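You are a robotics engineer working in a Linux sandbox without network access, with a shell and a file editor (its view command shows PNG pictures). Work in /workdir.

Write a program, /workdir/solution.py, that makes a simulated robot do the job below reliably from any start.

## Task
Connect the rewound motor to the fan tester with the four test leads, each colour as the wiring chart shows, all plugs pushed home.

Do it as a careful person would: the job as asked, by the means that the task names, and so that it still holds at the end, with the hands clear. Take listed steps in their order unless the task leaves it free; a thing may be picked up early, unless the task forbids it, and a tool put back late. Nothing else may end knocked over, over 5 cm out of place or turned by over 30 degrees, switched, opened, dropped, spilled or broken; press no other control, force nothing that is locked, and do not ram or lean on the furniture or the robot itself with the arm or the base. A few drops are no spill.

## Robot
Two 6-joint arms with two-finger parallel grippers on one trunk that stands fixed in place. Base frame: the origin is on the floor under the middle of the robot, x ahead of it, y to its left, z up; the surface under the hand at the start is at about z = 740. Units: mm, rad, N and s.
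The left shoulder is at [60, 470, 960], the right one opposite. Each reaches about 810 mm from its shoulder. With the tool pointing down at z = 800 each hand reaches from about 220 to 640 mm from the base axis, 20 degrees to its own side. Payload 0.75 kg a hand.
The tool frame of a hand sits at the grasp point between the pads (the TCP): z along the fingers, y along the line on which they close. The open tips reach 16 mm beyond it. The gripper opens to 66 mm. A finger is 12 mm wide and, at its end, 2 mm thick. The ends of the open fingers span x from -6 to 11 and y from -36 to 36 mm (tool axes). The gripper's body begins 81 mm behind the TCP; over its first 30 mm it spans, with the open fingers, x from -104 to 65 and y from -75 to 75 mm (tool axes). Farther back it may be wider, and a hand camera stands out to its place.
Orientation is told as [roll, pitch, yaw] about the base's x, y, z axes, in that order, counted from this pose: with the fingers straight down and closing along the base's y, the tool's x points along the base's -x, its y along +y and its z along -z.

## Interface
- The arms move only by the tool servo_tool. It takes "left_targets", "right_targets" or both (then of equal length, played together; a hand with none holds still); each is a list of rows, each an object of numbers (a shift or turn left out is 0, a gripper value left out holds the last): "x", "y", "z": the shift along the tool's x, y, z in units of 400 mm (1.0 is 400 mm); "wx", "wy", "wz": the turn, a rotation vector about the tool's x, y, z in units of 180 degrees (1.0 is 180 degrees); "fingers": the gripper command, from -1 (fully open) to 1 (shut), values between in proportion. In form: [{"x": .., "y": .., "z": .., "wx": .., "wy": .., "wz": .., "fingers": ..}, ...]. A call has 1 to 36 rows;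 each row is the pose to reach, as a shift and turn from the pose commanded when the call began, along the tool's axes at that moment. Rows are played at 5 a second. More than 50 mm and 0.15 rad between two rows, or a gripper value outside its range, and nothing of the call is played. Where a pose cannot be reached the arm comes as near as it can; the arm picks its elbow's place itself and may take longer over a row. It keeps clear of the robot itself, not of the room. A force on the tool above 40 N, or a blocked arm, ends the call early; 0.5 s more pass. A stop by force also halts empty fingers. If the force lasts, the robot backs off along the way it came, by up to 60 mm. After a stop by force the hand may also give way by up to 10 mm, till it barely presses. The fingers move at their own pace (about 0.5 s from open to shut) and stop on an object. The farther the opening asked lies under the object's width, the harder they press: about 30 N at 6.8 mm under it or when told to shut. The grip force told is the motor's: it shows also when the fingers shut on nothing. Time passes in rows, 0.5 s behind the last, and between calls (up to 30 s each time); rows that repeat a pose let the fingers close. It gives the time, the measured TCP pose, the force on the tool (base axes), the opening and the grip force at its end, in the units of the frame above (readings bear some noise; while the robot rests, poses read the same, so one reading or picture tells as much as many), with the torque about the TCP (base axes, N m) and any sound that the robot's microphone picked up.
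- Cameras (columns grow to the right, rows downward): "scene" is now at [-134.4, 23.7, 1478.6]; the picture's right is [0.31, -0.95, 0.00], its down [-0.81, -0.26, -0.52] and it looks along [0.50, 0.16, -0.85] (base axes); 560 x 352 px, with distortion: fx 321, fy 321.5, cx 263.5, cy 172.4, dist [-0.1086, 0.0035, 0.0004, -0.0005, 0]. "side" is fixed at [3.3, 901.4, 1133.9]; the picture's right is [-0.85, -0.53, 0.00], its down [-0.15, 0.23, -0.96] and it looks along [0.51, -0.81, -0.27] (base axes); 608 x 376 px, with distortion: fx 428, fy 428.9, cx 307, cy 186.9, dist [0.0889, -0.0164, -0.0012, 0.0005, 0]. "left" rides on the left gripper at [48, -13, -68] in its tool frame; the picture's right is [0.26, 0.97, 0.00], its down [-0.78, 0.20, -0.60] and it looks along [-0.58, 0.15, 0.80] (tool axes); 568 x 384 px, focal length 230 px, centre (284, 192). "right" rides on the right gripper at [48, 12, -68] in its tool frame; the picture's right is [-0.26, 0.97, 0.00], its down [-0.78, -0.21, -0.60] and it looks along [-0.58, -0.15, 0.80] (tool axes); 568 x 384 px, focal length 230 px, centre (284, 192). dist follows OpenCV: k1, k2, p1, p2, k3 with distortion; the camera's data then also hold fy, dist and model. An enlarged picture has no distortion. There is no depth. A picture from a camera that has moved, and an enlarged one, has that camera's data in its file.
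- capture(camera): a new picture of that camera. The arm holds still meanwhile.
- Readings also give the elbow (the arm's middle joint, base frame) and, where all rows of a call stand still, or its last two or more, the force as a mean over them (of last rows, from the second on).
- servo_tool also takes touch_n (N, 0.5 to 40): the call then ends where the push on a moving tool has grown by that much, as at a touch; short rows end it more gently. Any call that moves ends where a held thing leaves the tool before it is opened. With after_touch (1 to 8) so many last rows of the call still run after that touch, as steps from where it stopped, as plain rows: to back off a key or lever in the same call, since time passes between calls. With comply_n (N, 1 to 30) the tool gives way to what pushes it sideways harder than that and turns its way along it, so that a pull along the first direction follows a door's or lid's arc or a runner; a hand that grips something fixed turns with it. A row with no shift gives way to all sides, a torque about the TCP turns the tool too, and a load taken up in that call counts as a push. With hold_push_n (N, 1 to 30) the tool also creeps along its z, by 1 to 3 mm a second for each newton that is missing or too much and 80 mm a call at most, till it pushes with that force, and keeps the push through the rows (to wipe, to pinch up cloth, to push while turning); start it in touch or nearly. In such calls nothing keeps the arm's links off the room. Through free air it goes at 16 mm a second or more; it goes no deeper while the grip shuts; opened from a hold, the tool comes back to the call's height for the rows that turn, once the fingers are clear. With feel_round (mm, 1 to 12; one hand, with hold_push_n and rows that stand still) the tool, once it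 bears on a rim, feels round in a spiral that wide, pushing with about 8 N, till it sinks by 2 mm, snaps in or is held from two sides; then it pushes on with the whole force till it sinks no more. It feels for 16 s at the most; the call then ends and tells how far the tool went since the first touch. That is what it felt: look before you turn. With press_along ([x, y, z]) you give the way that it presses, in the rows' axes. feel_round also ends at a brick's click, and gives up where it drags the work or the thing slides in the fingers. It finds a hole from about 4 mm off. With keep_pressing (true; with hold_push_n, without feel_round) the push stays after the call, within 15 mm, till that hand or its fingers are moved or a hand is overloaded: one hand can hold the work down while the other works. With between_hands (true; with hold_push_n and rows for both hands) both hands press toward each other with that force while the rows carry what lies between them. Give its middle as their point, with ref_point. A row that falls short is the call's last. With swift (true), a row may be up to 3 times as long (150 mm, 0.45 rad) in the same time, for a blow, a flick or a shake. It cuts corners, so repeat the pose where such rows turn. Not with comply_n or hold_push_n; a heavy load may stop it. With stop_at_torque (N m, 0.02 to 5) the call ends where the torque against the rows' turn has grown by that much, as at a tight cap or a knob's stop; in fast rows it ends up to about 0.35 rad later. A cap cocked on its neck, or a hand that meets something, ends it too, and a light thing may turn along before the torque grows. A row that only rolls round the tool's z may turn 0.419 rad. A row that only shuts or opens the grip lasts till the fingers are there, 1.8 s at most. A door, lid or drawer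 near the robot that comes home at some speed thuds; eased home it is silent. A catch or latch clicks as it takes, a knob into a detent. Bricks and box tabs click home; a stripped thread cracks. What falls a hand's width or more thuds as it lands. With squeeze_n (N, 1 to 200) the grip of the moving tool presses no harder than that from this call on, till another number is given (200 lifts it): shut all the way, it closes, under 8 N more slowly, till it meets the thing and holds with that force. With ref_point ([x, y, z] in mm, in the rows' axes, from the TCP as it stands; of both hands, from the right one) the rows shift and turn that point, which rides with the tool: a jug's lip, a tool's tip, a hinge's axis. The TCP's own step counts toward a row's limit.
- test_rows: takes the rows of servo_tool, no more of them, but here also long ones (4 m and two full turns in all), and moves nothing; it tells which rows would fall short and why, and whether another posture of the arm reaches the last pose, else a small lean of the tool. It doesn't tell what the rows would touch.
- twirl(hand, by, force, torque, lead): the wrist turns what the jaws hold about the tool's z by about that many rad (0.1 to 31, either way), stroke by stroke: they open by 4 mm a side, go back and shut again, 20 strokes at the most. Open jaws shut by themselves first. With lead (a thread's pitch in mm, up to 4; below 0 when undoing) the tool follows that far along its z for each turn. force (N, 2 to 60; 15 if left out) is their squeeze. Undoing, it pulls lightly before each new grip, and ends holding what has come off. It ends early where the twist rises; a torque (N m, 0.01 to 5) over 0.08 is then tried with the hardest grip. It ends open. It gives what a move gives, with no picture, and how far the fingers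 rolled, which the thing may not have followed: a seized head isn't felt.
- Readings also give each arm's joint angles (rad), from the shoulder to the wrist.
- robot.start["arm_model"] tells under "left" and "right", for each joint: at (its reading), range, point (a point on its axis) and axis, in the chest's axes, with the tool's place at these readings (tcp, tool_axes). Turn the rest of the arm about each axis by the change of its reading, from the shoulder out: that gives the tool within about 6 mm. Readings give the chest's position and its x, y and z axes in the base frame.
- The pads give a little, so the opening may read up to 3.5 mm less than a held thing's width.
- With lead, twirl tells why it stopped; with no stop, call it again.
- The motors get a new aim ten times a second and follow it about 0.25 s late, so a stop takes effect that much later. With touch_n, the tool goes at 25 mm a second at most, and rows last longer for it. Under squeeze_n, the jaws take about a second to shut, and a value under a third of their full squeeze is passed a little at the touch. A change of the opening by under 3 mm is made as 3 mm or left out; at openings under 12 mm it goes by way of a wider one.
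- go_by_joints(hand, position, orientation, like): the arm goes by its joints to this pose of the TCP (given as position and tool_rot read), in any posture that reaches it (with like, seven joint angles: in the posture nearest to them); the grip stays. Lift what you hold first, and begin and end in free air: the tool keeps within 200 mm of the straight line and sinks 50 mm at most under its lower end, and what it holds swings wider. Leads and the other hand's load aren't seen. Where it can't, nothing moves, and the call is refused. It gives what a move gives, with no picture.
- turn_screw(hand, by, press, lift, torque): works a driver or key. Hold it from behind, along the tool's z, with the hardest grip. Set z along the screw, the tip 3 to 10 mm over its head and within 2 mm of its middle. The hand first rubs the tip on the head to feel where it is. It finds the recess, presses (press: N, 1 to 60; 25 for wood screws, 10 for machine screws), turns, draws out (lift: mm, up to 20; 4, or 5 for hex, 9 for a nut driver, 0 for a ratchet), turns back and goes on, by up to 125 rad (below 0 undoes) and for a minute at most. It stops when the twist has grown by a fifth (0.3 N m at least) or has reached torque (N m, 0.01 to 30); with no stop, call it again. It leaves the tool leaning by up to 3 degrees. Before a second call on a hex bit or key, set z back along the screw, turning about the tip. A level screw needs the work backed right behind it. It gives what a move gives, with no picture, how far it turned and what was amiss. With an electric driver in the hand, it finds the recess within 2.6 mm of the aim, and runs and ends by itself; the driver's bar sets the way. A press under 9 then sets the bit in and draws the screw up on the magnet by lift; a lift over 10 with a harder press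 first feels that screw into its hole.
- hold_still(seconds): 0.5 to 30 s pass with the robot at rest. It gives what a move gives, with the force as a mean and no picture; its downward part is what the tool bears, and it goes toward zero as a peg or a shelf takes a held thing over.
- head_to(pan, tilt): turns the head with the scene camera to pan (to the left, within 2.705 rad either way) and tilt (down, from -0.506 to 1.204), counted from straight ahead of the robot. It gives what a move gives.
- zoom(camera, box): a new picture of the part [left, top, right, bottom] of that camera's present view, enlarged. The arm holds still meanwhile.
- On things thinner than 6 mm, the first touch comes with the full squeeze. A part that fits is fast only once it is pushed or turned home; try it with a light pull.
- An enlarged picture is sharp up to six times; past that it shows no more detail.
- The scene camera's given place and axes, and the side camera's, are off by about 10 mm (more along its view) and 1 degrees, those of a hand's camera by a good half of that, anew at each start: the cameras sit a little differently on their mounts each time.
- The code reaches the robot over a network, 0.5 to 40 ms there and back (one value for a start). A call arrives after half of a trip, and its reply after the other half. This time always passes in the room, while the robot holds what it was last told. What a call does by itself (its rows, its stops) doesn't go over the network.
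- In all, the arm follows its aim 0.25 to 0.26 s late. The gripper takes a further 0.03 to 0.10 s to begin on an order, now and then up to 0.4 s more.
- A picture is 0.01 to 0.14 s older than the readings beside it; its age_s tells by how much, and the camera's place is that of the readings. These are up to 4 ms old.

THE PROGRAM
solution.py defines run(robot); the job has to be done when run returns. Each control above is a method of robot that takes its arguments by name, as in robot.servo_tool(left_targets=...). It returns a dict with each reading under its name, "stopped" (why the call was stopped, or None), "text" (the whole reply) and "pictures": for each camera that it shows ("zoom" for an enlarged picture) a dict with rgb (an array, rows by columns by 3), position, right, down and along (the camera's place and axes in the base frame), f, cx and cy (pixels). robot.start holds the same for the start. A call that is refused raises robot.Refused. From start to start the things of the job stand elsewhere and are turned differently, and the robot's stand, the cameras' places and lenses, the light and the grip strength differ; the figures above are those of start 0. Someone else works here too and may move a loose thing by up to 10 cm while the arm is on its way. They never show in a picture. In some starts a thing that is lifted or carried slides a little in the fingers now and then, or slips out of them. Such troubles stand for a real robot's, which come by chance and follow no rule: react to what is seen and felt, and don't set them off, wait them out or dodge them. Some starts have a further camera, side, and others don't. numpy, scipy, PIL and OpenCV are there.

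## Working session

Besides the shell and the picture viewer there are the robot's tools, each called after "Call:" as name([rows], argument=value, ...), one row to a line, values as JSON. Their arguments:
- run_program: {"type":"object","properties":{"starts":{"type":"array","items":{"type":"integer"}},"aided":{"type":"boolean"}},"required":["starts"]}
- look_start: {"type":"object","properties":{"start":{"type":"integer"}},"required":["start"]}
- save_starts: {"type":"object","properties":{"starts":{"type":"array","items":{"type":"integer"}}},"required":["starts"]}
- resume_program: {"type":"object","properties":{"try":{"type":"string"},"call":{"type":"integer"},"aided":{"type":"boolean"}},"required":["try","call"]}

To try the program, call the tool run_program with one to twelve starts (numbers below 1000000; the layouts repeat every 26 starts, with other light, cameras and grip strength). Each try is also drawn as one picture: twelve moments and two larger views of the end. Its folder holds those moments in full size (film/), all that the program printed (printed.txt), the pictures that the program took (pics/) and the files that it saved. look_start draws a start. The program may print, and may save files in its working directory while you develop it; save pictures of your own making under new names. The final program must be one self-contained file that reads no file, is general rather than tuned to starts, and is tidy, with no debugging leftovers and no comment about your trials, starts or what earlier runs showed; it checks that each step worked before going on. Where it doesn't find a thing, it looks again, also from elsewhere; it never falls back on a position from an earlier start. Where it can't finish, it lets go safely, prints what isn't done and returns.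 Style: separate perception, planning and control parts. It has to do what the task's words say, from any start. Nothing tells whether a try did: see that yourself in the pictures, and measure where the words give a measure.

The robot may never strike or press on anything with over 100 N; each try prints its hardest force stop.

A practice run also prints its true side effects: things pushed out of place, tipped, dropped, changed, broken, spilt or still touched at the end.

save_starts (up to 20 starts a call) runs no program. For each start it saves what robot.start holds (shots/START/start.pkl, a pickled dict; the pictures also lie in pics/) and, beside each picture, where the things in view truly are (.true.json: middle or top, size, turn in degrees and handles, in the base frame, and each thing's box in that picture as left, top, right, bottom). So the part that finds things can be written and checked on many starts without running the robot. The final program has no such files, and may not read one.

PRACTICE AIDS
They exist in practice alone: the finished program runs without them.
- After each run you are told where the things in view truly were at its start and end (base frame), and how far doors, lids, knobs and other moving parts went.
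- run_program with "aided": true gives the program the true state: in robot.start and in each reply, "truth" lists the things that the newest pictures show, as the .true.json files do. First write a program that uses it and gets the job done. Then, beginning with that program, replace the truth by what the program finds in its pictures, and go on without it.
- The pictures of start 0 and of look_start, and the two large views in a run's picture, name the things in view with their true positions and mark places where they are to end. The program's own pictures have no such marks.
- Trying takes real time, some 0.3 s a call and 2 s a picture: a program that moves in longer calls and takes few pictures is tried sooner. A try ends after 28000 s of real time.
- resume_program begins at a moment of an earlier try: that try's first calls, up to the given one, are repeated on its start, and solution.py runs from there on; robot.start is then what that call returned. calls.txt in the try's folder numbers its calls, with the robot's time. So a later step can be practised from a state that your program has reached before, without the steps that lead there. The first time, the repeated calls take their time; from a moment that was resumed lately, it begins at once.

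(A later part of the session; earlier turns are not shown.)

```bash
cd /workdir/dev; cat src/m_arm.py src/p_skills.py
```

```text
# =================================================================================================
# Control: cameras and arms
# =================================================================================================

class Setback(Exception):
    """A step did not work out."""


class Listener:
    """Passes calls on to the robot, and counts the snaps of plugs that its microphone hears."""

    def __init__(self, robot):
        self.robot, self.start, self.snaps = robot, robot.start, 0

    def __getattr__(self, control):
        def call(**arguments):
            try:
                reply = getattr(self.robot, control)(**arguments)
            except self.robot.Refused as refusal:
                raise Setback(f"{control} was refused: {refusal}") from refusal
            self.snaps += any(line.startswith("heard") and "snap" in line for line in reply["text"].splitlines())
            trace(control, reply)  #DBG
            return reply
        return call


def cube(centre, half):
    return centre + grid(*[(-half, half)] * 3)


def zoom_on(robot, name, present, points):
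    """An enlarged picture of the part of a camera's present view that holds the points."""
    pixels = np.clip(present.project(points), 0, present.size)
    low, high = pixels.min(0), pixels.max(0)
    extent = present.size * np.clip(((high - low) / present.size).max(), 1 / 6, 1.0)
    corner = np.clip((low + high - extent) / 2, 0, present.size - extent)
    return robot.zoom(camera=name, box=[int(v) for v in np.r_[corner, corner + extent]])["pictures"]["zoom"]


class Head:
    """The head with the scene camera."""

    def __init__(self, robot):
        self.robot, self.angles, self.present = robot, None, None

    def aim(self, pan, tilt):
        if self.angles != (pan, tilt):
            self.robot.head_to(pan=pan, tilt=tilt)
            self.angles, self.present = (pan, tilt), View(self.robot.capture(camera="scene")["pictures"]["scene"])

    def look(self, points):
        """A view enlarged about the points."""
        return View(zoom_on(self.robot, "scene", self.present, points))


class Arm:
    """One arm with its gripper and camera. Every move is counted from the measured pose.

    The hand is truly turned a few degrees from its reading; twist holds that turn as last seen.
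    """

    def __init__(self, robot, side):
        self.robot, self.side, self.twist = robot, side, Pose()
        self.read(robot.start)
        self.lens = robot.start["pictures"][side]
        self.mount = self.stated_mount = self.reading.inverse @ View(self.lens).camera

    @property
    def pose(self):
        return self.reading @ self.twist

    def read(self, reply):
        axes = Rotation.from_euler("xyz", reply[f"{self.side}_tool_rot"]).as_matrix() @ TOOL_DOWN
        self.reading = Pose(reply[f"{self.side}_position"], axes)
        self.opening = reply[f"{self.side}_grip_width"]
        self.holding = self.opening > 1.0 and reply[f"{self.side}_grip_force"] > 5
        self.force = np.array(reply[f"{self.side}_contact_force"], float)  #DBG

    def calibrate(self):
        """Find where the hand's camera truly sits, from the open fingers. Tells if that worked."""
        picture = self.robot.capture(camera=self.side)["pictures"][self.side]
        mount, share = calibrate_hand_camera(picture, View(picture).camera @ self.stated_mount.inverse, self.opening)
        log("calibrate", self.side, share)  #DBG
        if share > 0.8:
            self.mount = mount
        return share > 0.8

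    def true_up(self, seen, axes):
        """Correct the twist so that a thing seen at this pose gets its known axes; returns its pose."""
        relative = self.pose.inverse @ seen
        self.twist = Pose(axes=self.reading.axes.T @ axes @ relative.axes.T)
        return self.pose @ relative

    def look(self, points=None):
        """A view from the hand's camera: all of it, or enlarged about the points."""
        if points is None:
            picture = self.robot.capture(camera=self.side)["pictures"][self.side]
        else:
            picture = zoom_on(self.robot, self.side, View(self.lens, self.pose @ self.mount), points)
        self.reading = View(picture).camera @ self.stated_mount.inverse
        return View(picture, self.pose @ self.mount, self.pose, self.opening)

    def play(self, poses, opening=None, stride=40.0, **options):
        """Pass through the poses in rows no longer than the stride. Returns why it stopped, or None."""
        poses = [pose @ self.twist.inverse for pose in poses]
        while poses:
            rows, last = [], self.reading
            while poses and len(rows) < 36:
                step = last.step_to(poses[0])
                parts = np.ceil(max(np.linalg.norm(step[:3]) / stride, np.linalg.norm(step[3:]) / 0.13))
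                last = last.stepped(step / parts) if parts > 1 else poses.pop(0)
                row = self.reading.step_to(last) / np.repeat((400, np.pi), 3)
                rows.append(dict(zip(("x", "y", "z", "wx", "wy", "wz"), row.tolist())))
                if opening is not None:
                    rows[-1]["fingers"] = float(np.clip(1 - opening / 33, -1, 1))
            reply = self.robot.servo_tool(**{f"{self.side}_targets": rows}, **options)
            self.read(reply)
            if reply["stopped"] or (poses and np.linalg.norm(self.reading.step_to(last)[:3]) > 60):
                return reply["stopped"] or "the arm fell short"
        return None

    def go(self, *poses, **options):
        """Pass through the poses in free air."""
        stopped = self.play(poses, **options)
        if stopped:
            raise Setback(f"the {self.side} arm was stopped: {stopped}")

    def settle(self, goal, tolerance, tries=3):
        """Go to a near pose, and nudge the soft joints on till the readings agree with it."""
        for _ in range(tries):
            step = self.pose.step_to(goal)
            if np.linalg.norm(step[:3]) < tolerance and np.linalg.norm(step[3:]) < 0.02:
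                break
            self.go(goal, stride=15.0)

    def grip(self, opening, **options):
        return self.play([self.pose] * 4, opening, **options)

    def edge_to(self, goal, onward, point, tolerance, tries=4):
        """Go to a near pose so that every joint comes in from the side that a move onward needs.

        The joints' friction then holds them all back alike each time, and they go on without slack.
        It is done again till a point of the tool is on its line onward within the tolerance.
        """
        joints = joint_angles(self.side, goal @ self.twist.inverse)
        lead = wrapped(joint_angles(self.side, goal.shifted(4 * onward) @ self.twist.inverse) - joints)
        run_up = lead + np.where(lead < 0, -1, 1) * JOINT_SLACK
        for _ in range(tries):
            self.go(*[arm_frames(self.side, joints - part * run_up)[2] @ self.twist for part in (1, 1, 0.5, 0.15, 0)])
            log("  edge", self.pose @ point - goal @ point, goal.step_to(self.pose)[3:] / DEG)  #DBG
            if np.linalg.norm(np.cross(self.pose @ point - goal @ point, onward)) < tolerance:
                break


class Push:
    """A push along a line through a point, from the hand's present pose.

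    The joints are soft, so their aims are set ahead by as much as the wanted force bends them,
    and by their friction where they turn back.
    """

    def __init__(self, arm, direction, point):
        self.arm, self.direction, self.start, self.aim = arm, direction, arm.reading, arm.reading
        self.point, self.roll = arm.reading.inverse @ point, 0.0
        self.joints = joint_angles(arm.side, arm.reading)
        self.lead = self.ways = self.ways_to(arm.reading.shifted(4 * direction))

    @property
    def travel(self):
        return (self.arm.reading @ self.point - self.start @ self.point) @ self.direction

    def ways_to(self, place):
        return np.sign(wrapped(joint_angles(self.arm.side, place) - self.joints))

    def apply(self, force, travel, roll=None):
        """Push with this force from so far along the line, and so far rolled about it.

        Returns why the arm was stopped, or None.
        """
        arm, pivot, roll = self.arm, Pose(self.start @ self.point), self.roll if roll is None else roll
        place = pivot.stepped(np.r_[travel * self.direction, roll * self.direction]) @ pivot.inverse @ self.start
        if roll != self.roll:
            self.ways = self.ways_to(place)
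        self.joints, self.roll = joint_angles(arm.side, place), roll
        wrench = force * np.r_[self.direction, np.cross(place.axes @ self.point, self.direction)]
        ahead = jacobian(arm.side, place).T @ wrench / JOINT_STIFFNESS + JOINT_FRICTION * (self.ways - self.lead)
        aim = arm_frames(arm.side, self.joints + ahead)[2]
        step, self.aim = self.aim.inverse @ aim, aim
        return arm.play([arm.reading @ step @ arm.twist])

# =================================================================================================
# Control: taking a plug and putting it into a socket
# =================================================================================================

def holds_plug(arm):
    return BODY_WIDTH - 4 < arm.opening < BODY_WIDTH + 1.5


def sight_plug(arm, colour, expected):
    """The plug near its expected pose, as the hand's camera sees it."""
    view = arm.look(cube(expected.position, 70))
    found = find_plugs(view, colour, expected.position[:2], (85, 85))
    log("sight", [(s, p.position - expected.position, wrapped(p.heading - expected.heading) / DEG) for s, p in found])  #DBG
    for _, plug in found:
        askew = wrapped(2 * (plug.heading - expected.heading)) / 2
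        if np.linalg.norm(plug.position - expected.position) < 70 and abs(askew) < 25 * DEG:
            guess = level_pose(*plug.position, expected.heading + askew)
            plug = refit_plug(arm, colour, guess, first=True)
            if plug is not guess:
                return plug
    raise Setback(f"the {colour} plug is not where it was seen")


def refit_plug(arm, colour, plug, first=False):
    """The lying plug's pose from a close look; the given pose if the look tells nothing."""
    view = arm.look(cube(plug.position, 24 if first else 20))
    spread = (10, 10, 8, 0.05, 0.05, 0.2) if first else (4, 4, 3, 0.05, 0.05, 0.05)
    fit = fit_lying_plug(view, colour, plug, spread)
    log("refit", fit.pose.position, Rotation.from_matrix(fit.pose.axes).as_euler("ZXY") / DEG, fit.share, fit.count)  #DBG
    dbg(view, "plug", plugpts(view, fit.pose))  #DBG
    if fit.share < 0.55 or fit.count < 30:
        return plug
    if first and lies_reversed(view, colour, fit.pose):
        raise Setback(f"the {colour} plug lies the other way round")
    return fit.pose


def get_astride(arm, colour, grasp, plug):
    """From above, lower the open fingers to both sides of the plug. Returns how they stand to it.

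    They end bearing lightly on the bench, so that a rolled hand sinks as they shut. Where they land
    on something, such as another lead, they try a little farther along.
    """
    for shift in (0, 3, -2) if grasp.by_pin else (0, -7, 6):
        trial = replace(grasp, ahead=grasp.ahead + shift)
        arm.settle(trial.tool(plug, 28), 3.0, 2)
        plug = refit_plug(arm, colour, plug)
        arm.edge_to(trial.tool(plug, 17), DOWN, FINGERTIPS, 1.5, 3)
        arm.play([trial.tool(plug, -5 - 16 * abs(np.sin(grasp.roll)))], stride=4.0)
        plug = refit_plug(arm, colour, plug)
        along, aside, above = (arm.pose @ FINGERTIPS - trial.tool(plug) @ FINGERTIPS) @ plug.level.axes
        log("astride", along, aside, above, arm.force)  #DBG
        if abs(along) < (3.5 if grasp.by_pin else 6) and abs(aside) < 6 and above < 4:
            return trial.held @ Pose((-along, 0, -above))
        arm.go(arm.pose.shifted((0, 0, 36)), stride=10.0)
    raise Setback(f"the fingers did not get astride the {colour} plug")


def take_plug(arm, colour, grasp, expected, boxes):
    """From the grasp's standoff, pick the plug up. Returns about its pose in the tool frame."""
    plug = sight_plug(arm, colour, expected)
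    arm.settle(grasp.tool(plug, 55), 4.0, 2)
    plug = refit_plug(arm, colour, plug, first=True)
    if abs(plug_roll(plug)) > 15 * DEG and not grasp.by_pin:
        cost, suited = plan_grasp(grasp.squared, plug, boxes)
        log("ROLLED", plug_roll(plug) / DEG, cost, suited and suited.roll / DEG)  #DBG
        if cost < np.inf:
            grasp = suited
            arm.go(grasp.tool(plug, 55), opening=grasp.opening)
            plug = refit_plug(arm, colour, plug, first=True)
    held = get_astride(arm, colour, grasp, plug)
    arm.grip(0.0, squeeze_n=10)
    log("soft width", arm.opening, arm.force)  #DBG
    arm.grip(0.0, squeeze_n=200)
    log("width", arm.opening, arm.force)  #DBG
    if not arm.holding or arm.opening > BODY_WIDTH + 6:
        arm.grip(grasp.opening)
        raise Setback(f"the fingers did not close on the {colour} plug alone")
    lifted = arm.pose.shifted((0, 0, 32))
    arm.go(lifted, lifted.shifted((0, 0, 45) - 25 * plug.level.axes[:, 0]), stride=15.0)
    return held


def let_go(arm):
    """Lower what the hand holds till it touches, and open the fingers."""
    if arm.holding:
        arm.play([arm.pose.shifted((arm.pose.position[2] - BENCH_Z + 10) * DOWN)], stride=4.0, touch_n=4)
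    if arm.opening < SOCKET_OPENING - 3:
        arm.grip(SOCKET_OPENING)


def refit_held(arm, colour, held):
    """The held plug's pose in the tool frame from a close look, and that view."""
    view = arm.look(cube(arm.pose @ held @ (8, 0, 0), 16))
    fit = fit_held_plug(view, colour, held)
    log("held", fmt(held.step_to(fit.pose)), "abs", fmt(Grasp("left", 20 * DEG).held.step_to(fit.pose)), fit.share, fit.count)  #DBG
    dbg(view, "held", plugpts(view, arm.pose @ fit.pose))  #DBG
    if not holds_plug(arm) or fit.count < 20 or fit.share < 0.5:
        raise Setback(f"the {colour} plug does not sit well in the fingers")
    return fit.pose, view


def refit_standing(arm, colour, plug):
    """The pose of a plug in its socket from a close look. It keeps the axes given."""
    view = arm.look(cube(plug.position, 26))
    fit = fit_lying_plug(view, colour, plug, (10, 10, 10, 0.4, 0.05, 0.05))
    log("standing fit", fit.pose.position, Rotation.from_matrix(fit.pose.axes).as_euler("ZYX") / DEG, fit.share, fit.count)  #DBG
    dbg(view, "plug", plugpts(view, fit.pose))  #DBG
    if fit.share < 0.45:
        raise Setback(f"the {colour} plug is not seen in its socket")
    return Pose(fit.pose.position, plug.axes)


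class Insertion:
    """Brings a held plug from the lookout into its socket.

    face is the panel's pose as this hand sees it, which is some millimetres from the head's.
    """

    def __init__(self, arm, colour, held, panel, socket, approach):
        self.arm, self.colour, self.held = arm, colour, held
        self.panel, self.socket, self.roll, self.wriggle = panel, socket, approach.roll, approach.wriggle
        self.face, self.bias, self.snaps = panel.pose, np.array(SIGHT_BIAS), arm.robot.snaps

    @property
    def snapped(self):
        return self.arm.robot.snaps > self.snaps

    @property
    def inward(self):
        return self.face.axes[:, 0]

    @property
    def tip(self):
        """The pin's tip from the middle of the hole's mouth, in the panel's axes."""
        seen = self.face.inverse @ self.arm.pose @ self.held @ (PIN_TIP, 0, 0)
        return seen + self.bias - (0, SOCKET_Y[self.socket], 0)

    def tool_at(self, gap):
        return facing(self.face @ Pose(-self.bias), self.socket, self.roll, gap) @ self.held.inverse

    def start_push(self):
        """A push into the panel at the pin's tip or, once that is inside, at the hole's mouth."""
        return Push(self.arm, self.inward, self.arm.pose @ self.held @ (PIN_TIP - max(self.tip[0], 0), 0, 0))

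    def insert(self):
        """Put the held plug into the socket, push it home and let go."""
        self.sight_panel()
        self.arm.settle(self.tool_at(15), 4.0, 2)
        self.measure()
        for _ in range(8):
            if self.line_up():
                push = self.start_push()
                if self.enter(push):
                    self.panel.plugs[self.socket] = self.colour
                    self.panel.proud.add(self.socket)
                    return self.seat(push)
                self.back_off(push)
        raise Setback(f"the {self.colour} plug's pin did not find its hole")

    def reseat(self):
        """With open fingers, take hold of the plug that stands proud in the socket, push it home and let go."""
        self.sight_panel()
        plug = facing(self.face, self.socket, self.roll, -PROUD_DEPTH)
        for above in (45, 18):
            self.arm.settle(plug.shifted((0, 0, above)) @ self.held.inverse, 2.0)
            plug = refit_standing(self.arm, self.colour, plug)
        self.arm.settle(plug @ self.held.inverse, 1.0, 2)
        self.arm.grip(0.0)
        self.seat()

    def seat(self, push=None):
        """Go on with a push or begin one, till the plug snaps home or that seems of no use, and let go."""
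        try:
            if push:
                self.press(push)
            if not self.snapped:
                self.measure()
                self.press(self.start_push())
        finally:
            self.arm.grip(SOCKET_OPENING)
            if self.snapped:
                self.panel.proud.discard(self.socket)

    def sight_panel(self):
        view = self.arm.look(self.face @ grid((0,), (-125, 125), (-40, 55)))
        hide_plug(view, self.arm.pose @ self.held)
        likeness, face = match_face(view, self.panel, self.face, (100, 36))
        hide_standing_plugs(view, face, self.panel.plugs)
        fit = fit_sockets([view], face, (20, 20, 20, 0.1, 0.1, 0.1), (3, 2, 1, 1), self.face)
        dbg(view, "high", ringpts(fit.pose))  #DBG
        log("lookout", likeness, fmt(self.face.step_to(fit.pose)), fit.share, fit.count)  #DBG
        if likeness > 0.5 and fit.share > 0.4:
            face = fit.pose
        elif likeness < 0.7:
            raise Setback(f"the {self.panel.name}'s sockets are not where they were seen")
        self.face = self.arm.true_up(face, self.face.axes)
        log("twist", fmt(Pose().step_to(self.arm.twist)))  #DBG

    def measure(self):
        """Look at the plug and the sockets anew."""
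        wide = self.arm.look(self.face @ grid((0,), (-85, 85), (-15, 15)))
        self.held, close = refit_held(self.arm, self.colour, self.held)
        for view in (wide, close):
            hide_plug(view, self.arm.pose @ self.held)
            hide_standing_plugs(view, self.face, self.panel.plugs.keys() - {self.socket})
        shifts = sorted(grid(*[(0, 7, -7, 14, -14)] * 2, (0,)), key=np.linalg.norm)
        fit = best_fit((fit_sockets([close, wide], self.face @ Pose(shift), (4, 4, 4, 0.015, 0.015, 0.015),
                                    (6, 4, 2, 1, 1)) for shift in shifts), 0.6)
        dbg(close, "near", ringpts(fit.pose) + plugpts(close, self.arm.pose @ self.held)); dbg(wide, "wide", ringpts(fit.pose))  #DBG
        log("measure", fmt(self.face.step_to(fit.pose)), fit.share, fit.count)  #DBG
        if fit.share < 0.35:
            raise Setback(f"the {self.panel.name}'s sockets are out of sight")
        self.face = fit.pose
        log("  tip", self.tip)  #DBG

    def line_up(self):
        """Bring the pin just before the hole. Tells if it is seen there."""
        self.arm.edge_to(self.tool_at(5), self.inward, self.held @ (PIN_TIP, 0, 0), 0.6)
        self.measure()
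        return np.linalg.norm(self.tip[1:]) < 1.0

    def enter(self, push):
        """Ease the pin in, with little force if it misses. Tells if it went in."""
        gap = -self.tip[0]
        for depth in (-1.0, 1.5, 3.5, 5.5, 7.0):
            stopped = push.apply(0.6 * max(depth, 0), gap + depth)
            log("  enter", depth, self.tip, self.arm.force @ self.face.axes)  #DBG
            if stopped or (depth > 2 and self.tip[0] < depth - 2.8):
                break
        log("entered?", self.tip, self.arm.force @ self.face.axes)  #DBG
        return self.tip[0] > 3.0

    def back_off(self, push):
        """Draw back from a miss. A pin that stands on the face shows how deep the camera misjudges it."""
        try:
            self.measure()
            if abs(self.tip[0]) < 3:
                sight = (self.arm.pose @ self.held @ (PIN_TIP, 0, 0) - self.arm.pose @ self.arm.mount.position) @ self.face.axes
                self.bias -= 0.5 * sight * (self.tip[0] - 0.5) / sight[0]
            log("MISSED, bias", self.bias, self.tip)  #DBG
        finally:
            push.apply(0, push.travel)
            self.arm.edge_to(self.tool_at(8), -self.inward, FINGERTIPS, np.inf)
        self.measure()

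    def press(self, push):
        """Push harder by steps while rolling the plug to and fro, and let the arm go slack again.

        The rolling frees the pin of its friction, so that less force is needed than would slide the
        instrument. The push ends if that begins to slide all the same.
        """
        home = push.travel + np.clip(PIN_LENGTH - self.tip[0], 5, PIN_LENGTH)
        for stroke, force in enumerate(np.arange(4, 18, 0.15 + 0.03 * self.wriggle / DEG)):
            stopped = push.apply(force, min(push.travel, home), -(-1) ** stroke * self.wriggle)
            log("  press", force, self.tip, self.arm.force @ self.face.axes)  #DBG
            if stopped or self.snapped or push.travel > home + 3:
                break
        log("PUSH", self.panel.name, self.socket, self.arm.side, "snap", int(self.snapped), "F", force, "lever", abs((self.face.inverse @ SHOULDERS[self.arm.side])[1] - SOCKET_Y[self.socket]), "tip", self.tip)  #DBG
        if not stopped:
            if not self.snapped:
                push.apply(4, min(push.travel, home), 0.0)
            push.apply(0, push.travel - 1)
        log("  slack", self.tip, self.arm.force @ self.face.axes)  #DBG
```

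```bash
cd /workdir/dev; cat src/t_job.py src/i_plan.py
```

```text
# =================================================================================================
# The job
# =================================================================================================

HEAD_AIMS = ((0.08, 0.8), (0.45, 0.75), (-0.3, 0.75))
PARKING = {side: Pose((320, 540 * sign, 1000), TOOL_DOWN) for side, sign in zip(SIDES, (1, -1))}
HAND_STATIONS = (("left", 230, 420), ("left", 230, 200), ("left", 330, 60),
                 ("right", 230, -330), ("right", 230, -120), ("right", 330, -200))
BENCH_MIDDLE, BENCH_EXTENT = (410, 90), (260, 540)
SURE_SCORE, DOUBTFUL_SCORE = 1.08, 0.86
LEAD_REACH = 450.0
MOST_ROUNDS, MOST_SETBACKS = 40, 16
MOST_SETBACKS = 9  #DBG


@dataclass
class Task:
    """A loose plug and the socket that it belongs in."""
    colour: str
    plug: Pose
    panel: Panel
    socket: int
    grasp: Grasp = None


class Job:
    """What is known of the bench, and the steps that connect the leads."""

    def __init__(self, robot):
        robot = Listener(robot)
        self.head = Head(robot)
        self.arms = {side: Arm(robot, side) for side in SIDES}
        self.panels, self.sockets = {}, {}
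        self.bench_views, self.failed, self.reseats = [], [], {}

    @property
    def boxes(self):
        return obstacles(self.panels.values())

    def open_panels(self, colour):
        return [panel for panel in self.panels.values() if colour not in panel.plugs.values()]

    def missing(self):
        """The connections that are still to be made, as (colour, instrument)."""
        made = [(colour, panel.name) for panel in self.panels.values()
                for socket, colour in panel.plugs.items() if socket not in panel.proud]
        return [pair for pair in itertools.product(COLOURS, INSTRUMENT_BLOCKS) if pair not in made]

    def run(self):
        """Work on till everything is connected or there were too many setbacks."""
        setbacks = 0
        for _ in range(MOST_ROUNDS):
            if not self.missing() or setbacks >= MOST_SETBACKS:
                break
            for step in (self.work, self.withdraw, self.inspect):
                try:
                    step()
                except Setback as setback:
                    print(f"Setback: {setback}.")
                    setbacks += 1

    def work(self):
        """Do the next thing. A plug that stands proud goes first, unless it has withstood three tries."""
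        if not self.sockets:
            self.get_ready()
            self.find_panels()
            self.read_chart()
        for panel in self.panels.values():
            self.track_panel(panel)
        loose = any(self.open_panels(colour) for colour in COLOURS)
        for panel in self.panels.values():
            for socket in panel.proud:
                if len(self.reseats.setdefault((panel.name, socket), [])) < 3 or not loose:
                    return self.reseat(panel, socket)
        return self.carry_out(self.choose())

    # ---- moving about

    def travel(self, arm, goal, **options):
        arm.go(*plan_route(arm.side, arm.pose, goal, self.boxes), **options)

    def park(self, arm):
        if np.linalg.norm(arm.pose.position - PARKING[arm.side].position) > 40:
            self.travel(arm, PARKING[arm.side])

    def take_turn(self, side):
        """The arm on this side, with the other one parked."""
        for other in self.arms.values():
            if other.side != side:
                self.park(other)
        return self.arms[side]

    def withdraw(self):
        """Draw both hands back from whatever they are at, and park them."""
        for arm in self.arms.values():
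            if arm.pose.position[2] < BENCH_Z + 90:
                arm.play([arm.pose @ Pose((0, 0, -70))], stride=15.0)
            for _ in range(3):
                try:
                    self.park(arm)
                    break
                except Setback:
                    arm.play([arm.pose.shifted((-30, 0, 60))], stride=15.0)

    def get_ready(self):
        """Calibrate each hand's camera over the bare bench, and clear the head's view."""
        for arm, sign in zip(self.arms.values(), (1, -1)):
            for x, y in ((360, 400), (300, 300), (380, 500)):
                self.travel(arm, Pose((x, y * sign, 950), TOOL_DOWN), opening=WIDE_OPEN)
                if arm.calibrate():
                    break
            self.park(arm)

    # ---- looking

    def cameras(self):
        """Cameras to search with, one after another; each is brought into place first."""
        self.head.aim(*HEAD_AIMS[0])
        yield self.head
        for side, x, y in HAND_STATIONS:
            self.travel(self.take_turn(side), Pose((x, y, 950), TOOL_DOWN), opening=WIDE_OPEN)
            yield self.arms[side]
        self.park(self.arms[side])
        for aim in HEAD_AIMS[1:]:
            self.head.aim(*aim)
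            yield self.head

    def find_panels(self):
        for camera in self.cameras():
            for y in (80, 280, -120):
                view = camera.look(grid((380, 660), (y - 190, y + 190), (SOCKET_Z,)))
                for score, face in find_socket_rows(view, (520, y), (190, 230)):
                    if all(np.linalg.norm(face.position - p.pose.position) > 100 for p in self.panels.values()):
                        close = camera.look(face @ grid((0,), (-120, 120), (-30, 45)))
                        for _, face in find_socket_rows(close, face.position[:2], (40, 130)):
                            panel = describe_panel(close, fit_upright(close, face))
                            self.panels.setdefault(panel.name, panel)
                            log("panel", panel.name, score, panel.pose.position, panel.pose.heading / DEG)  #DBG
                if len(self.panels) == 2:
                    return
        raise Setback("the motor's and the tester's sockets were not both found")

    def read_chart(self):
        middle = np.mean([panel.pose.position for panel in self.panels.values()], 0) + (260, 0, 150)
        for camera in self.cameras():
            bars = find_chart_bars(camera.look(middle + grid((0,), (-450, 450), (-180, 220))), middle)
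            if bars:
                view = camera.look(np.concatenate([cube(end, 115) * (0, 1, 1) + (middle[0], 0, 0)
                                                   for bar in bars.values() for end in bar]))
                bars = find_chart_bars(view, middle)
            if bars:
                sockets = {name: match_words(chart_words(view, bars, end), self.panels[name].words)
                           for end, name in enumerate(("motor", "tester"))}
                log("chart", sockets)  #DBG
                if all(sockets.values()):
                    self.sockets = sockets
                    return
        raise Setback("the wiring chart could not be read")

    def track_panel(self, panel):
        """Look with the head whether an instrument has moved. Tells if it was seen."""
        self.head.aim(*HEAD_AIMS[0])
        view = self.head.look(panel.pose @ grid((0,), (-200, 200), (-125, 140)))
        likeness, face = match_face(view, panel, panel.pose, (115, 125))
        log("track", panel.name, likeness, fmt(panel.pose.step_to(stood_on_bench(view, face))))  #DBG
        if likeness > 0.6:
            face = stood_on_bench(view, face)
            hide_standing_plugs(view, face, panel.plugs)
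            moved = panel.pose.step_to(face)
            if np.linalg.norm(moved[:3]) > 4 or abs(moved[5]) > 2 * DEG:
                panel.pose = fit_upright(view, face)
        return likeness > 0.6

    def survey_bench(self, camera):
        """Look over the bench anew, with the instruments and the plugs in them left out."""
        tiles = [grid((190, 620), (y - 270, y + 270), (PLUG_Z,)) for y in (320, -130)]
        self.bench_views = [camera.look(tile) for tile in (tiles if camera is self.head else [None])]
        for view, box in itertools.product(self.bench_views, self.boxes[1:]):
            view.hide(np.maximum(box.corners, (-np.inf, -np.inf, BENCH_Z + 22)), 0)

    def loose_plugs(self, colour, least_score):
        found = [plug for view in self.bench_views for plug in find_plugs(view, colour, BENCH_MIDDLE, BENCH_EXTENT)]
        log("lying", colour, [(s, p.position[:2], p.heading / DEG) for s, p in best_apart(found, 0.8)])  #DBG
        return [plug for score, plug in best_apart(found, least_score)
                if len(self.failed_grasps(colour, plug)) < (5 if score > SURE_SCORE else 1)]

    def check_plugs(self, panel, sockets):
        """Forget those of the sockets' plugs that are not seen standing there, so that they are done again."""
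        view = self.head.look(panel.pose @ grid((-120, 0), (-130, 130), (-50, 40)))
        for socket in list(sockets):
            if not shows_plug(view, panel.pose, socket, panel.plugs[socket]):
                del panel.plugs[socket]
                panel.proud.discard(socket)

    def inspect(self):
        """Look at the plugs that stand proud, or at all of them once all seems done."""
        done = not self.missing()
        for panel in self.panels.values():
            if done or panel.proud:
                self.track_panel(panel)
                self.check_plugs(panel, panel.plugs if done else panel.proud)

    # ---- choosing

    def failed_grasps(self, colour, plug):
        """The grasps that came to nothing with a plug of this colour at this place."""
        return [task.grasp for task in self.failed
                if task.colour == colour and np.linalg.norm(task.plug.position - plug.position) < 20]

    def lead_tasks(self, colour, least_score):
        """The loose plugs of a lead with their sockets, each with a rank; the least goes first.

        Leads near the instruments go first, before other leads come to hang over their plugs.
        """
        panels = self.open_panels(colour)
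        plugs = self.loose_plugs(colour, least_score)[:len(panels)]

        def way(plug, panel):
            return np.linalg.norm(facing(panel.pose, self.sockets[panel.name][colour], 0, 15).position - plug.position)

        order = min(itertools.permutations(panels), key=lambda order: sum(map(way, plugs, order)))
        gaps = [box.distance(plug.position) for plug in plugs for box in self.boxes[1:]]
        nearness = 50 + min(gaps, default=0) if len(panels) == 2 else 0
        return [(nearness + 0.01 * way(plug, panel) + max(max(way(other, panel) for other in plugs) - LEAD_REACH, 0)
                 + 300 * max(len(self.failed_grasps(colour, plug)) - 2, 0),
                 Task(colour, plug, panel, self.sockets[panel.name][colour])) for plug, panel in zip(plugs, order)]

    def choose(self):
        """The next task, with its grasp. A plug that can't be taken where it lies is to be towed."""
        for least_score, camera in ((s, camera) for s in (SURE_SCORE, DOUBTFUL_SCORE) for camera in self.cameras()):
            self.survey_bench(camera)
            ranked = [entry for colour in COLOURS if self.open_panels(colour)
                      for entry in self.lead_tasks(colour, least_score)]
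            for _, task in sorted(ranked, key=lambda entry: entry[0]):
                failed = self.failed_grasps(task.colour, task.plug)
                task.grasp = plan_pickup(task.plug, task.panel.pose, task.socket, self.boxes, failed)
                log("CHOICE", task.colour, task.panel.name, 0.0 if task.grasp else np.inf, task.grasp and (task.grasp.side, task.grasp.tilt / DEG, task.grasp.roll / DEG, task.grasp.skew / DEG, task.grasp.ahead, task.grasp.towing), "call", CALLS[0])  #DBG
                if task.grasp:
                    return task
        raise Setback("no loose plug was found within reach")

    # ---- connecting

    def carry_out(self, task):
        """Take the plug and push it home. If it doesn't get into its socket, it is laid on the bench."""
        arm, held = self.take_turn(task.grasp.side), task.grasp.held
        try:
            self.travel(arm, task.grasp.standoff(task.plug), opening=task.grasp.opening)
            held = take_plug(arm, task.colour, task.grasp, task.plug, self.boxes)
            if not task.grasp.towing:
                held, _ = refit_held(arm, task.colour, held)
                self.connect(arm, task, held)
        except Setback as setback:  #DBG
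            log("TROUBLE", setback, "call", CALLS[0])  #DBG
            raise  #DBG
        finally:
            if task.socket not in task.panel.plugs:
                self.failed.append(task)
                self.lay_aside(arm, task, held)

    def connect(self, arm, task, held):
        if (held.inverse @ FINGERTIPS)[2] > BODY_WIDTH / 2 - 3.5:
            raise Setback(f"the {task.colour} plug is held by too little of it")
        self.track_panel(task.panel)
        cost, approach = plan_insertion(arm.side, held, task.panel.pose, task.socket, self.boxes)
        log("insertion", cost, approach and (approach.wriggle / DEG, approach.roll / DEG))  #DBG
        if cost >= LAYOVER_COST:
            raise Setback(f"the {task.colour} plug has to be taken anew to reach its socket")
        self.travel(arm, lookout(arm.side, task.panel.pose, task.socket, approach.roll) @ held.inverse, stride=25.0)
        Insertion(arm, task.colour, held, task.panel, task.socket, approach).insert()

    def reseat(self, panel, socket):
        """Take a plug that stands proud anew, and push it home."""
        colour, tried = panel.plugs[socket], self.reseats[panel.name, socket]
        log("RESEAT", colour, panel.name, "call", CALLS[0])  #DBG
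        boxes = obstacles(self.panels.values(), (panel.name, socket))
        cost, (grasp, approach) = plan_regrasp(panel.pose, socket, boxes, tried)
        tried.append(grasp)
        if cost < np.inf:
            arm = self.take_turn(grasp.side)
            goal = lookout(arm.side, panel.pose, socket, approach.roll) @ grasp.held.inverse
            self.travel(arm, goal, opening=SOCKET_OPENING)
            Insertion(arm, colour, grasp.held, panel, socket, approach).reseat()
        if socket in panel.proud:
            raise Setback(f"the {colour} plug still stands proud of the {panel.name}")

    def lay_aside(self, arm, task, held):
        """Lay the plug, if the hand holds it, on a free part of the bench or else where it was."""
        woods = [(view, colour_mask(view, "wood")) for view in self.bench_views]
        patch = grid(np.arange(-28, 29, 4), np.arange(-24, 25, 3), (-4,))

        def clutter(plug):
            return 1 - max(view.warp(wood, plug @ patch).mean() for view, wood in woods)

        try:
            if arm.holding:
                place = plan_layover(arm.side, arm.pose, held, task.panel.pose, task.socket, self.boxes, clutter)
                log("lay aside", place and (place.position, place.heading / DEG))  #DBG
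                self.travel(arm, (place or task.plug).shifted((0, 0, 50)) @ held.inverse, stride=25.0)
                arm.settle((place or task.plug).shifted((0, 0, 25)) @ held.inverse, 3.0)
        finally:
            let_go(arm)


def run(robot):
    job = Job(robot)
    job.run()
    for colour, name in job.missing():
        print(f"Not done: the {colour} lead is not plugged into the {name}.")
    if not job.missing():
        print("All eight plugs are home, as the wiring chart shows.")

# =================================================================================================
# Planning: grasps, approaches and routes
# =================================================================================================

TILTS = np.array([20, 25, 30, 15, 35]) * DEG
ROLLS = np.arange(-40, 41, 5) * DEG
SKEWS = np.array([0, -15, 15, -30, 30]) * DEG
WRIGGLES = np.array([12, 7, 4]) * DEG
SOCKET_OPENING = 24.0
LAYOVER_COST, TOW_COST = 25.0, 10.0
PIN_HANDLE = 28.0


@dataclass
class Box:
    """An obstacle, by its lowest and highest corner in a pose's frame."""
    pose: Pose
    low: tuple
    high: tuple

    @property
    def corners(self):
        return self.pose @ grid(*zip(self.low, self.high))

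    def distance(self, points):
        """How near the points come; below 0 if one is inside."""
        local = self.pose.inverse @ points
        beyond = np.maximum(self.low - local, local - self.high)
        return (np.linalg.norm(np.maximum(beyond, 0), axis=-1) + np.minimum(beyond.max(-1), 0)).min()


ROBOT_DECK = Box(Pose(), (-400, -700, 0), (172, 700, 833))


def obstacles(panels, but=None):
    """The robot's deck, the instruments and the plugs in them, but for one given as (instrument, socket)."""
    boxes, foot = [ROBOT_DECK], BENCH_Z - SOCKET_Z
    for panel in panels:
        boxes += [Box(panel.pose, (near, -half, foot), (far, half, foot + top))
                  for near, far, half, top in INSTRUMENT_BLOCKS[panel.name]]
        boxes += [Box(panel.pose, (-42, SOCKET_Y[k] - 7, -7), (0, SOCKET_Y[k] + 7, 7))
                  for k in panel.plugs if (panel.name, k) != but]
    return boxes


def block(low, high):
    """Points that fill a box, about 14 mm apart."""
    return grid(*[np.linspace(a, b, int((b - a) / 14) + 2) for a, b in zip(low, high)])


def hand_points(side):
    """Points that fill the fingers, and the rest of a hand with its cameras, in the tool frame."""
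    fingers = [finger_corners(sign, SOCKET_OPENING, back) for sign in (1, -1) for back in range(15, 100, 14)]
    camera = Pose((48, -13 if side == "left" else 13, -68), turn("y", -37 * DEG))
    body = [block((-36, -76, -112), (36, 76, -81)), block((-104, -24, -140), (65, 24, -94)),
            block((-32, -32, -225), (32, 32, -112)), camera @ block((-22, -26, -28), (22, 26, 2))]
    return np.concatenate(fingers), np.concatenate(body)


HAND_POINTS = {side: hand_points(side) for side in SIDES}


def clearance(side, tool, boxes, doubt=0.0):
    """How far the hand and forearm keep from the boxes and from what lies on the bench.

    The fingers, which the camera guides, count as farther off than they are, and the rest as
    nearer by the doubt.
    """
    elbow, wrist, _ = arm_frames(side, joint_angles(side, tool))
    forearm = np.linspace(wrist.position, elbow.position, 12)
    fingers, body = (tool @ points for points in HAND_POINTS[side])
    gaps = [(box.distance(fingers) + 6, box.distance(body) - doubt, box.distance(forearm) - 35) for box in boxes]
    return min(body[:, 2].min() - BENCH_Z - 6, np.min(gaps))


def strain(side, tool):
    """0 for a pose well within the arm's joint ranges, rising to infinity at their ends."""
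    waist, lean, elbow, forearm_roll, bend, wrist_roll = joint_angles(side, tool)
    room = np.array([elbow - 0.33, 1.36 - lean, 2.8 - elbow, bend - 0.15, 2.15 - bend,
                     2.4 - abs(forearm_roll), 2.98 - abs(wrist_roll), 1.9 - abs(waist)])
    return np.inf if room.min() < 0 else (ramp(room, 0.3, 0) ** 2).sum() * 3


def risk(side, tools, boxes, doubt=0.0):
    """The cost of working at these tool poses: infinite if one can't be reached or collides."""
    cost, gap = max(strain(side, tool) for tool in tools), np.inf
    for tool in tools:
        if cost == np.inf or (gap := min(gap, clearance(side, tool, boxes, doubt))) < 5:
            return np.inf
    return cost + 8 * ramp(gap, 26, 5) ** 2


def cheapest(options):
    """Of the (cost, choice) pairs the one with the least cost; (infinity, None) if there is none."""
    return min(options, key=lambda option: option[0], default=(np.inf, None))


@dataclass
class Grasp:
    """How a hand takes a lying plug: leaning back over the cable (tilt), aside (roll), and askew.

    The fingertips come down this far ahead of the body's middle. A grasp that is towing serves
    only to draw the plug out of a tight place, by its body or by its pin.
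    """
    side: str
    tilt: float
    roll: float = 0.0
    skew: float = 0.0
    ahead: float = 0.0
    towing: bool = False

    @property
    def by_pin(self):
        return self.ahead > BODY_LENGTH / 2

    @property
    def opening(self):
        return (17.0 if self.by_pin else 23.0) + 16 * abs(np.sin(self.skew)) + 7 * abs(np.sin(self.roll))

    @property
    def squared(self):
        """This grasp once the fingers have closed and squared the plug up."""
        return replace(self, roll=self.roll * self.by_pin, skew=np.pi * round(self.skew / np.pi))

    @property
    def held(self):
        """The held plug's pose in the tool frame."""
        return self.squared.tool(Pose()).inverse

    def tool(self, plug, above=0.0):
        """The tool's pose with the open fingers astride the plug, or this far above that."""
        aside, rise = 3 * np.sin(self.roll) * np.cos(self.skew), self.opening / 2 * abs(np.sin(self.roll))
        lean = turn("zxy", self.skew, self.roll, -self.tilt) @ TOOL_DOWN
        return plug.level @ Pose((self.ahead - 1, aside, above - 3 + rise), lean) @ Pose((0, 0, -FINGER_END))

    def standoff(self, plug):
        """The tool's pose for a first look at the plug."""
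        return self.tool(plug, 15.0) @ Pose((0, 0, -110))


def plug_roll(plug):
    """How far the plug's uppermost face is rolled out of the level."""
    return wrapped(4 * np.arctan2(plug.axes[2, 1], plug.axes[2, 2])) / 4


def lookout(side, face, socket, roll):
    """The pose of a held plug from which the hand's camera sees past it to the row of sockets."""
    return facing(face, socket, roll, 40.0, 95.0).shifted(face.axes[:, 1] * (22 if side == "left" else -22))


@dataclass
class Approach:
    """How far a plug is rolled about its pin at the socket, and how far to each side of that when pushed."""
    roll: float
    wriggle: float


def plan_insertion(side, held, face, socket, boxes):
    """The best way to bring a plug so held into a socket: (cost, approach).

    The farther the line of the push passes from the shoulder, the less hard the arm can push.
    """
    lever = abs((face.inverse @ SHOULDERS[side])[1] - SOCKET_Y[socket])
    rolls, wriggles = grid(ROLLS, WRIGGLES).T
    costs = (rolls / (30 * DEG)) ** 2 + (WRIGGLES[0] - wriggles) / DEG + (max(lever - 430, 0) / 55) ** 2
    options = []
    for cost, roll, wriggle in sorted(zip(costs, rolls, wriggles)):
        if cost < min(cheapest(options)[0], LAYOVER_COST):
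            plugs = [facing(face, socket, roll + swing, -PIN_LENGTH - 2) for swing in (-wriggle, wriggle)]
            plugs += [facing(face, socket, roll, 15), lookout(side, face, socket, roll)]
            options.append((cost + risk(side, [plug @ held.inverse for plug in plugs], boxes), Approach(roll, wriggle)))
    return cheapest(options)


def plan_grasp(plain, plug, boxes):
    """The best way to take a lying plug by rolling and skewing a plain grasp: (cost, grasp).

    Fingers that are rolled too far from the body's faces would close on its edges.
    """
    rolls, skews = grid(ROLLS, SKEWS).T
    awry = 0 * rolls if plain.by_pin else np.abs(rolls * np.cos(plain.skew) - plug_roll(plug))
    costs = (awry / (14 * DEG)) ** 2 + (rolls / (28 * DEG)) ** 2 + (skews / (14 * DEG)) ** 2
    options = []
    for cost, roll, skew in sorted(zip(np.where(awry < 21 * DEG, costs, np.inf), rolls, skews)):
        if cost < cheapest(options)[0]:
            grasp = replace(plain, roll=roll, skew=plain.skew + skew)
            tools = [grasp.tool(plug), grasp.tool(plug, 30), grasp.tool(plug, 60), grasp.standoff(plug)]
            options.append((cost + risk(grasp.side, tools, boxes, doubt=11.0), grasp))
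    return cheapest(options)


def plan_connection(plug, face, socket, boxes, failed=()):
    """The best grasp with which a lying plug can be brought into a socket: (cost, grasp).

    A grasp from which the plug has to be laid down again on its way costs LAYOVER_COST more.
    """
    options = []
    for tilt, side in itertools.product(TILTS, SIDES):
        cost = ((tilt - TILTS[0]) / (8 * DEG)) ** 2 + 4 * sum((g.side, g.tilt) == (side, tilt) for g in failed)
        cost += min(plan_insertion(side, Grasp(side, tilt).held, face, socket, boxes)[0], LAYOVER_COST)
        if cost < cheapest(options)[0]:
            grasp_cost, grasp = plan_grasp(Grasp(side, tilt), plug, boxes)
            options.append((cost + grasp_cost, grasp))
    return cheapest(options)


def plan_tow(plug, boxes, failed=()):
    """The best grasp, of the body or the pin and from either end, for towing a plug: (cost, grasp).

    Fingers at the pin lean away from the body.
    """
    ways = [(0, tilt, skew) for tilt in (15, 35, 0) for skew in (0, 180)]
    ways += [(PIN_HANDLE, 15, 180), (PIN_HANDLE, -15, 0), (PIN_HANDLE, 30, 180), (PIN_HANDLE, -30, 0)]
    options = []
    for (ahead, tilt, skew), side in itertools.product(ways, SIDES):
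        plain = Grasp(side, tilt * DEG, 0.0, skew * DEG, ahead, towing=True)
        cost = 2 * plain.by_pin + sum(2 * (g.ahead == ahead) + 3 * ((g.side, g.tilt) == (side, plain.tilt)) for g in failed)
        if cost < cheapest(options)[0]:
            grasp_cost, grasp = plan_grasp(plain, plug, boxes)
            options.append((cost + grasp_cost, grasp))
    return cheapest(options)


def plan_regrasp(face, socket, boxes, failed=()):
    """The best way to take a plug that stands in a socket: (cost, (grasp, approach))."""
    options = []
    for tilt, side in itertools.product(TILTS, SIDES):
        cost, approach = plan_insertion(side, Grasp(side, tilt).held, face, socket, boxes)
        cost += ((tilt - TILTS[0]) / (8 * DEG)) ** 2 + 3 * sum(g.side == side for g in failed)
        options.append((cost, (Grasp(side, tilt), approach)))
    return cheapest(options)


def plan_pickup(plug, face, socket, boxes, failed):
    """The grasp for a lying plug, or None. One that lies too tight, or withstands other tries, is towed."""
    cost, grasp = plan_connection(plug, face, socket, boxes, failed)
    excess = np.inf if len(failed) in (2, 4) else cost - min(plan_regrasp(face, socket, boxes)[0], LAYOVER_COST)
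    if excess > TOW_COST:
        tow_cost, tow = plan_tow(plug, boxes, failed)
        if tow_cost + TOW_COST < excess:
            return tow
    return grasp if cost < np.inf else None


def plan_layover(side, tool, held, face, socket, boxes, clutter):
    """A place to lay a held plug, from where it can go to its socket; None if there is none.

    clutter(plug) tells from 0 to 1 how much already lies about a place.
    """
    near, present = facing(face, socket, 0.0, 110.0).position, (tool @ held).heading
    headings = (present, *np.array((0, -45, 45, -90, 90)) * DEG)
    places = [level_pose(x, y, PLUG_Z, heading)
              for x, y, heading in grid(np.arange(270, 460, 20), np.arange(-250, 451, 20), headings)]
    places.sort(key=lambda plug: np.linalg.norm(plug.position - near) + 1200 * clutter(plug)
                + 70 * abs(wrapped(plug.heading - present)))
    free = (plug for plug in places
            if risk(side, [plug.shifted((0, 0, above)) @ held.inverse for above in (0, 50)], boxes, doubt=15.0) < 2)
    least, options = plan_regrasp(face, socket, boxes)[0], []
    for plug in itertools.islice(free, 20):
        options.append((plan_connection(plug, face, socket, boxes)[0], plug))
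        if options[-1][0] < least + 3:
            break
    return cheapest(options)[1]


def joint_path(side, poses):
    """Tool poses at short steps while the joints go evenly from each of these poses to the next."""
    path = []
    for first, second in itertools.pairwise(joint_angles(side, pose) for pose in poses):
        count = int(np.abs(second - first) @ (16, 14, 10, 7, 8, 6)) + 1
        path += [arm_frames(side, joints)[2] for joints in np.linspace(first, second, count + 1)[1:]]
    return path


def plan_route(side, start, goal, boxes):
    """Tool poses that lead to a goal round the boxes, by the least detour up and toward the robot."""
    wanted = min(45.0, *(clearance(side, pose, boxes) - 2 for pose in (start, goal)))
    floor = min(start.position[2], goal.position[2], BENCH_Z + 100) - 5
    detours = grid((0, 60, 130), (0, 60, 130), (0, 60, 120))
    routes = []
    for rise, descent, back in sorted(detours, key=lambda detour: detour @ (1, 1, 1.2)):
        vias = [start.shifted((0, 0, rise)), goal.shifted((0, 0, descent))]
        if back:
            middle = joint_path(side, vias)
            vias.insert(1, middle[len(middle) // 2].shifted((-back, 0, 0)))
        if all(strain(side, via) < np.inf or via.position.tolist() == end.position.tolist()
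               for via, end in zip(vias, (start, start, goal) if back else (start, goal))):
            path = joint_path(side, [start, *vias, goal])
            lack = max(max(wanted - clearance(side, pose, boxes), floor - pose.position[2]) for pose in path)
            routes.append((lack, path))
            if lack <= 0:
                break
    return cheapest(routes)[1]
```

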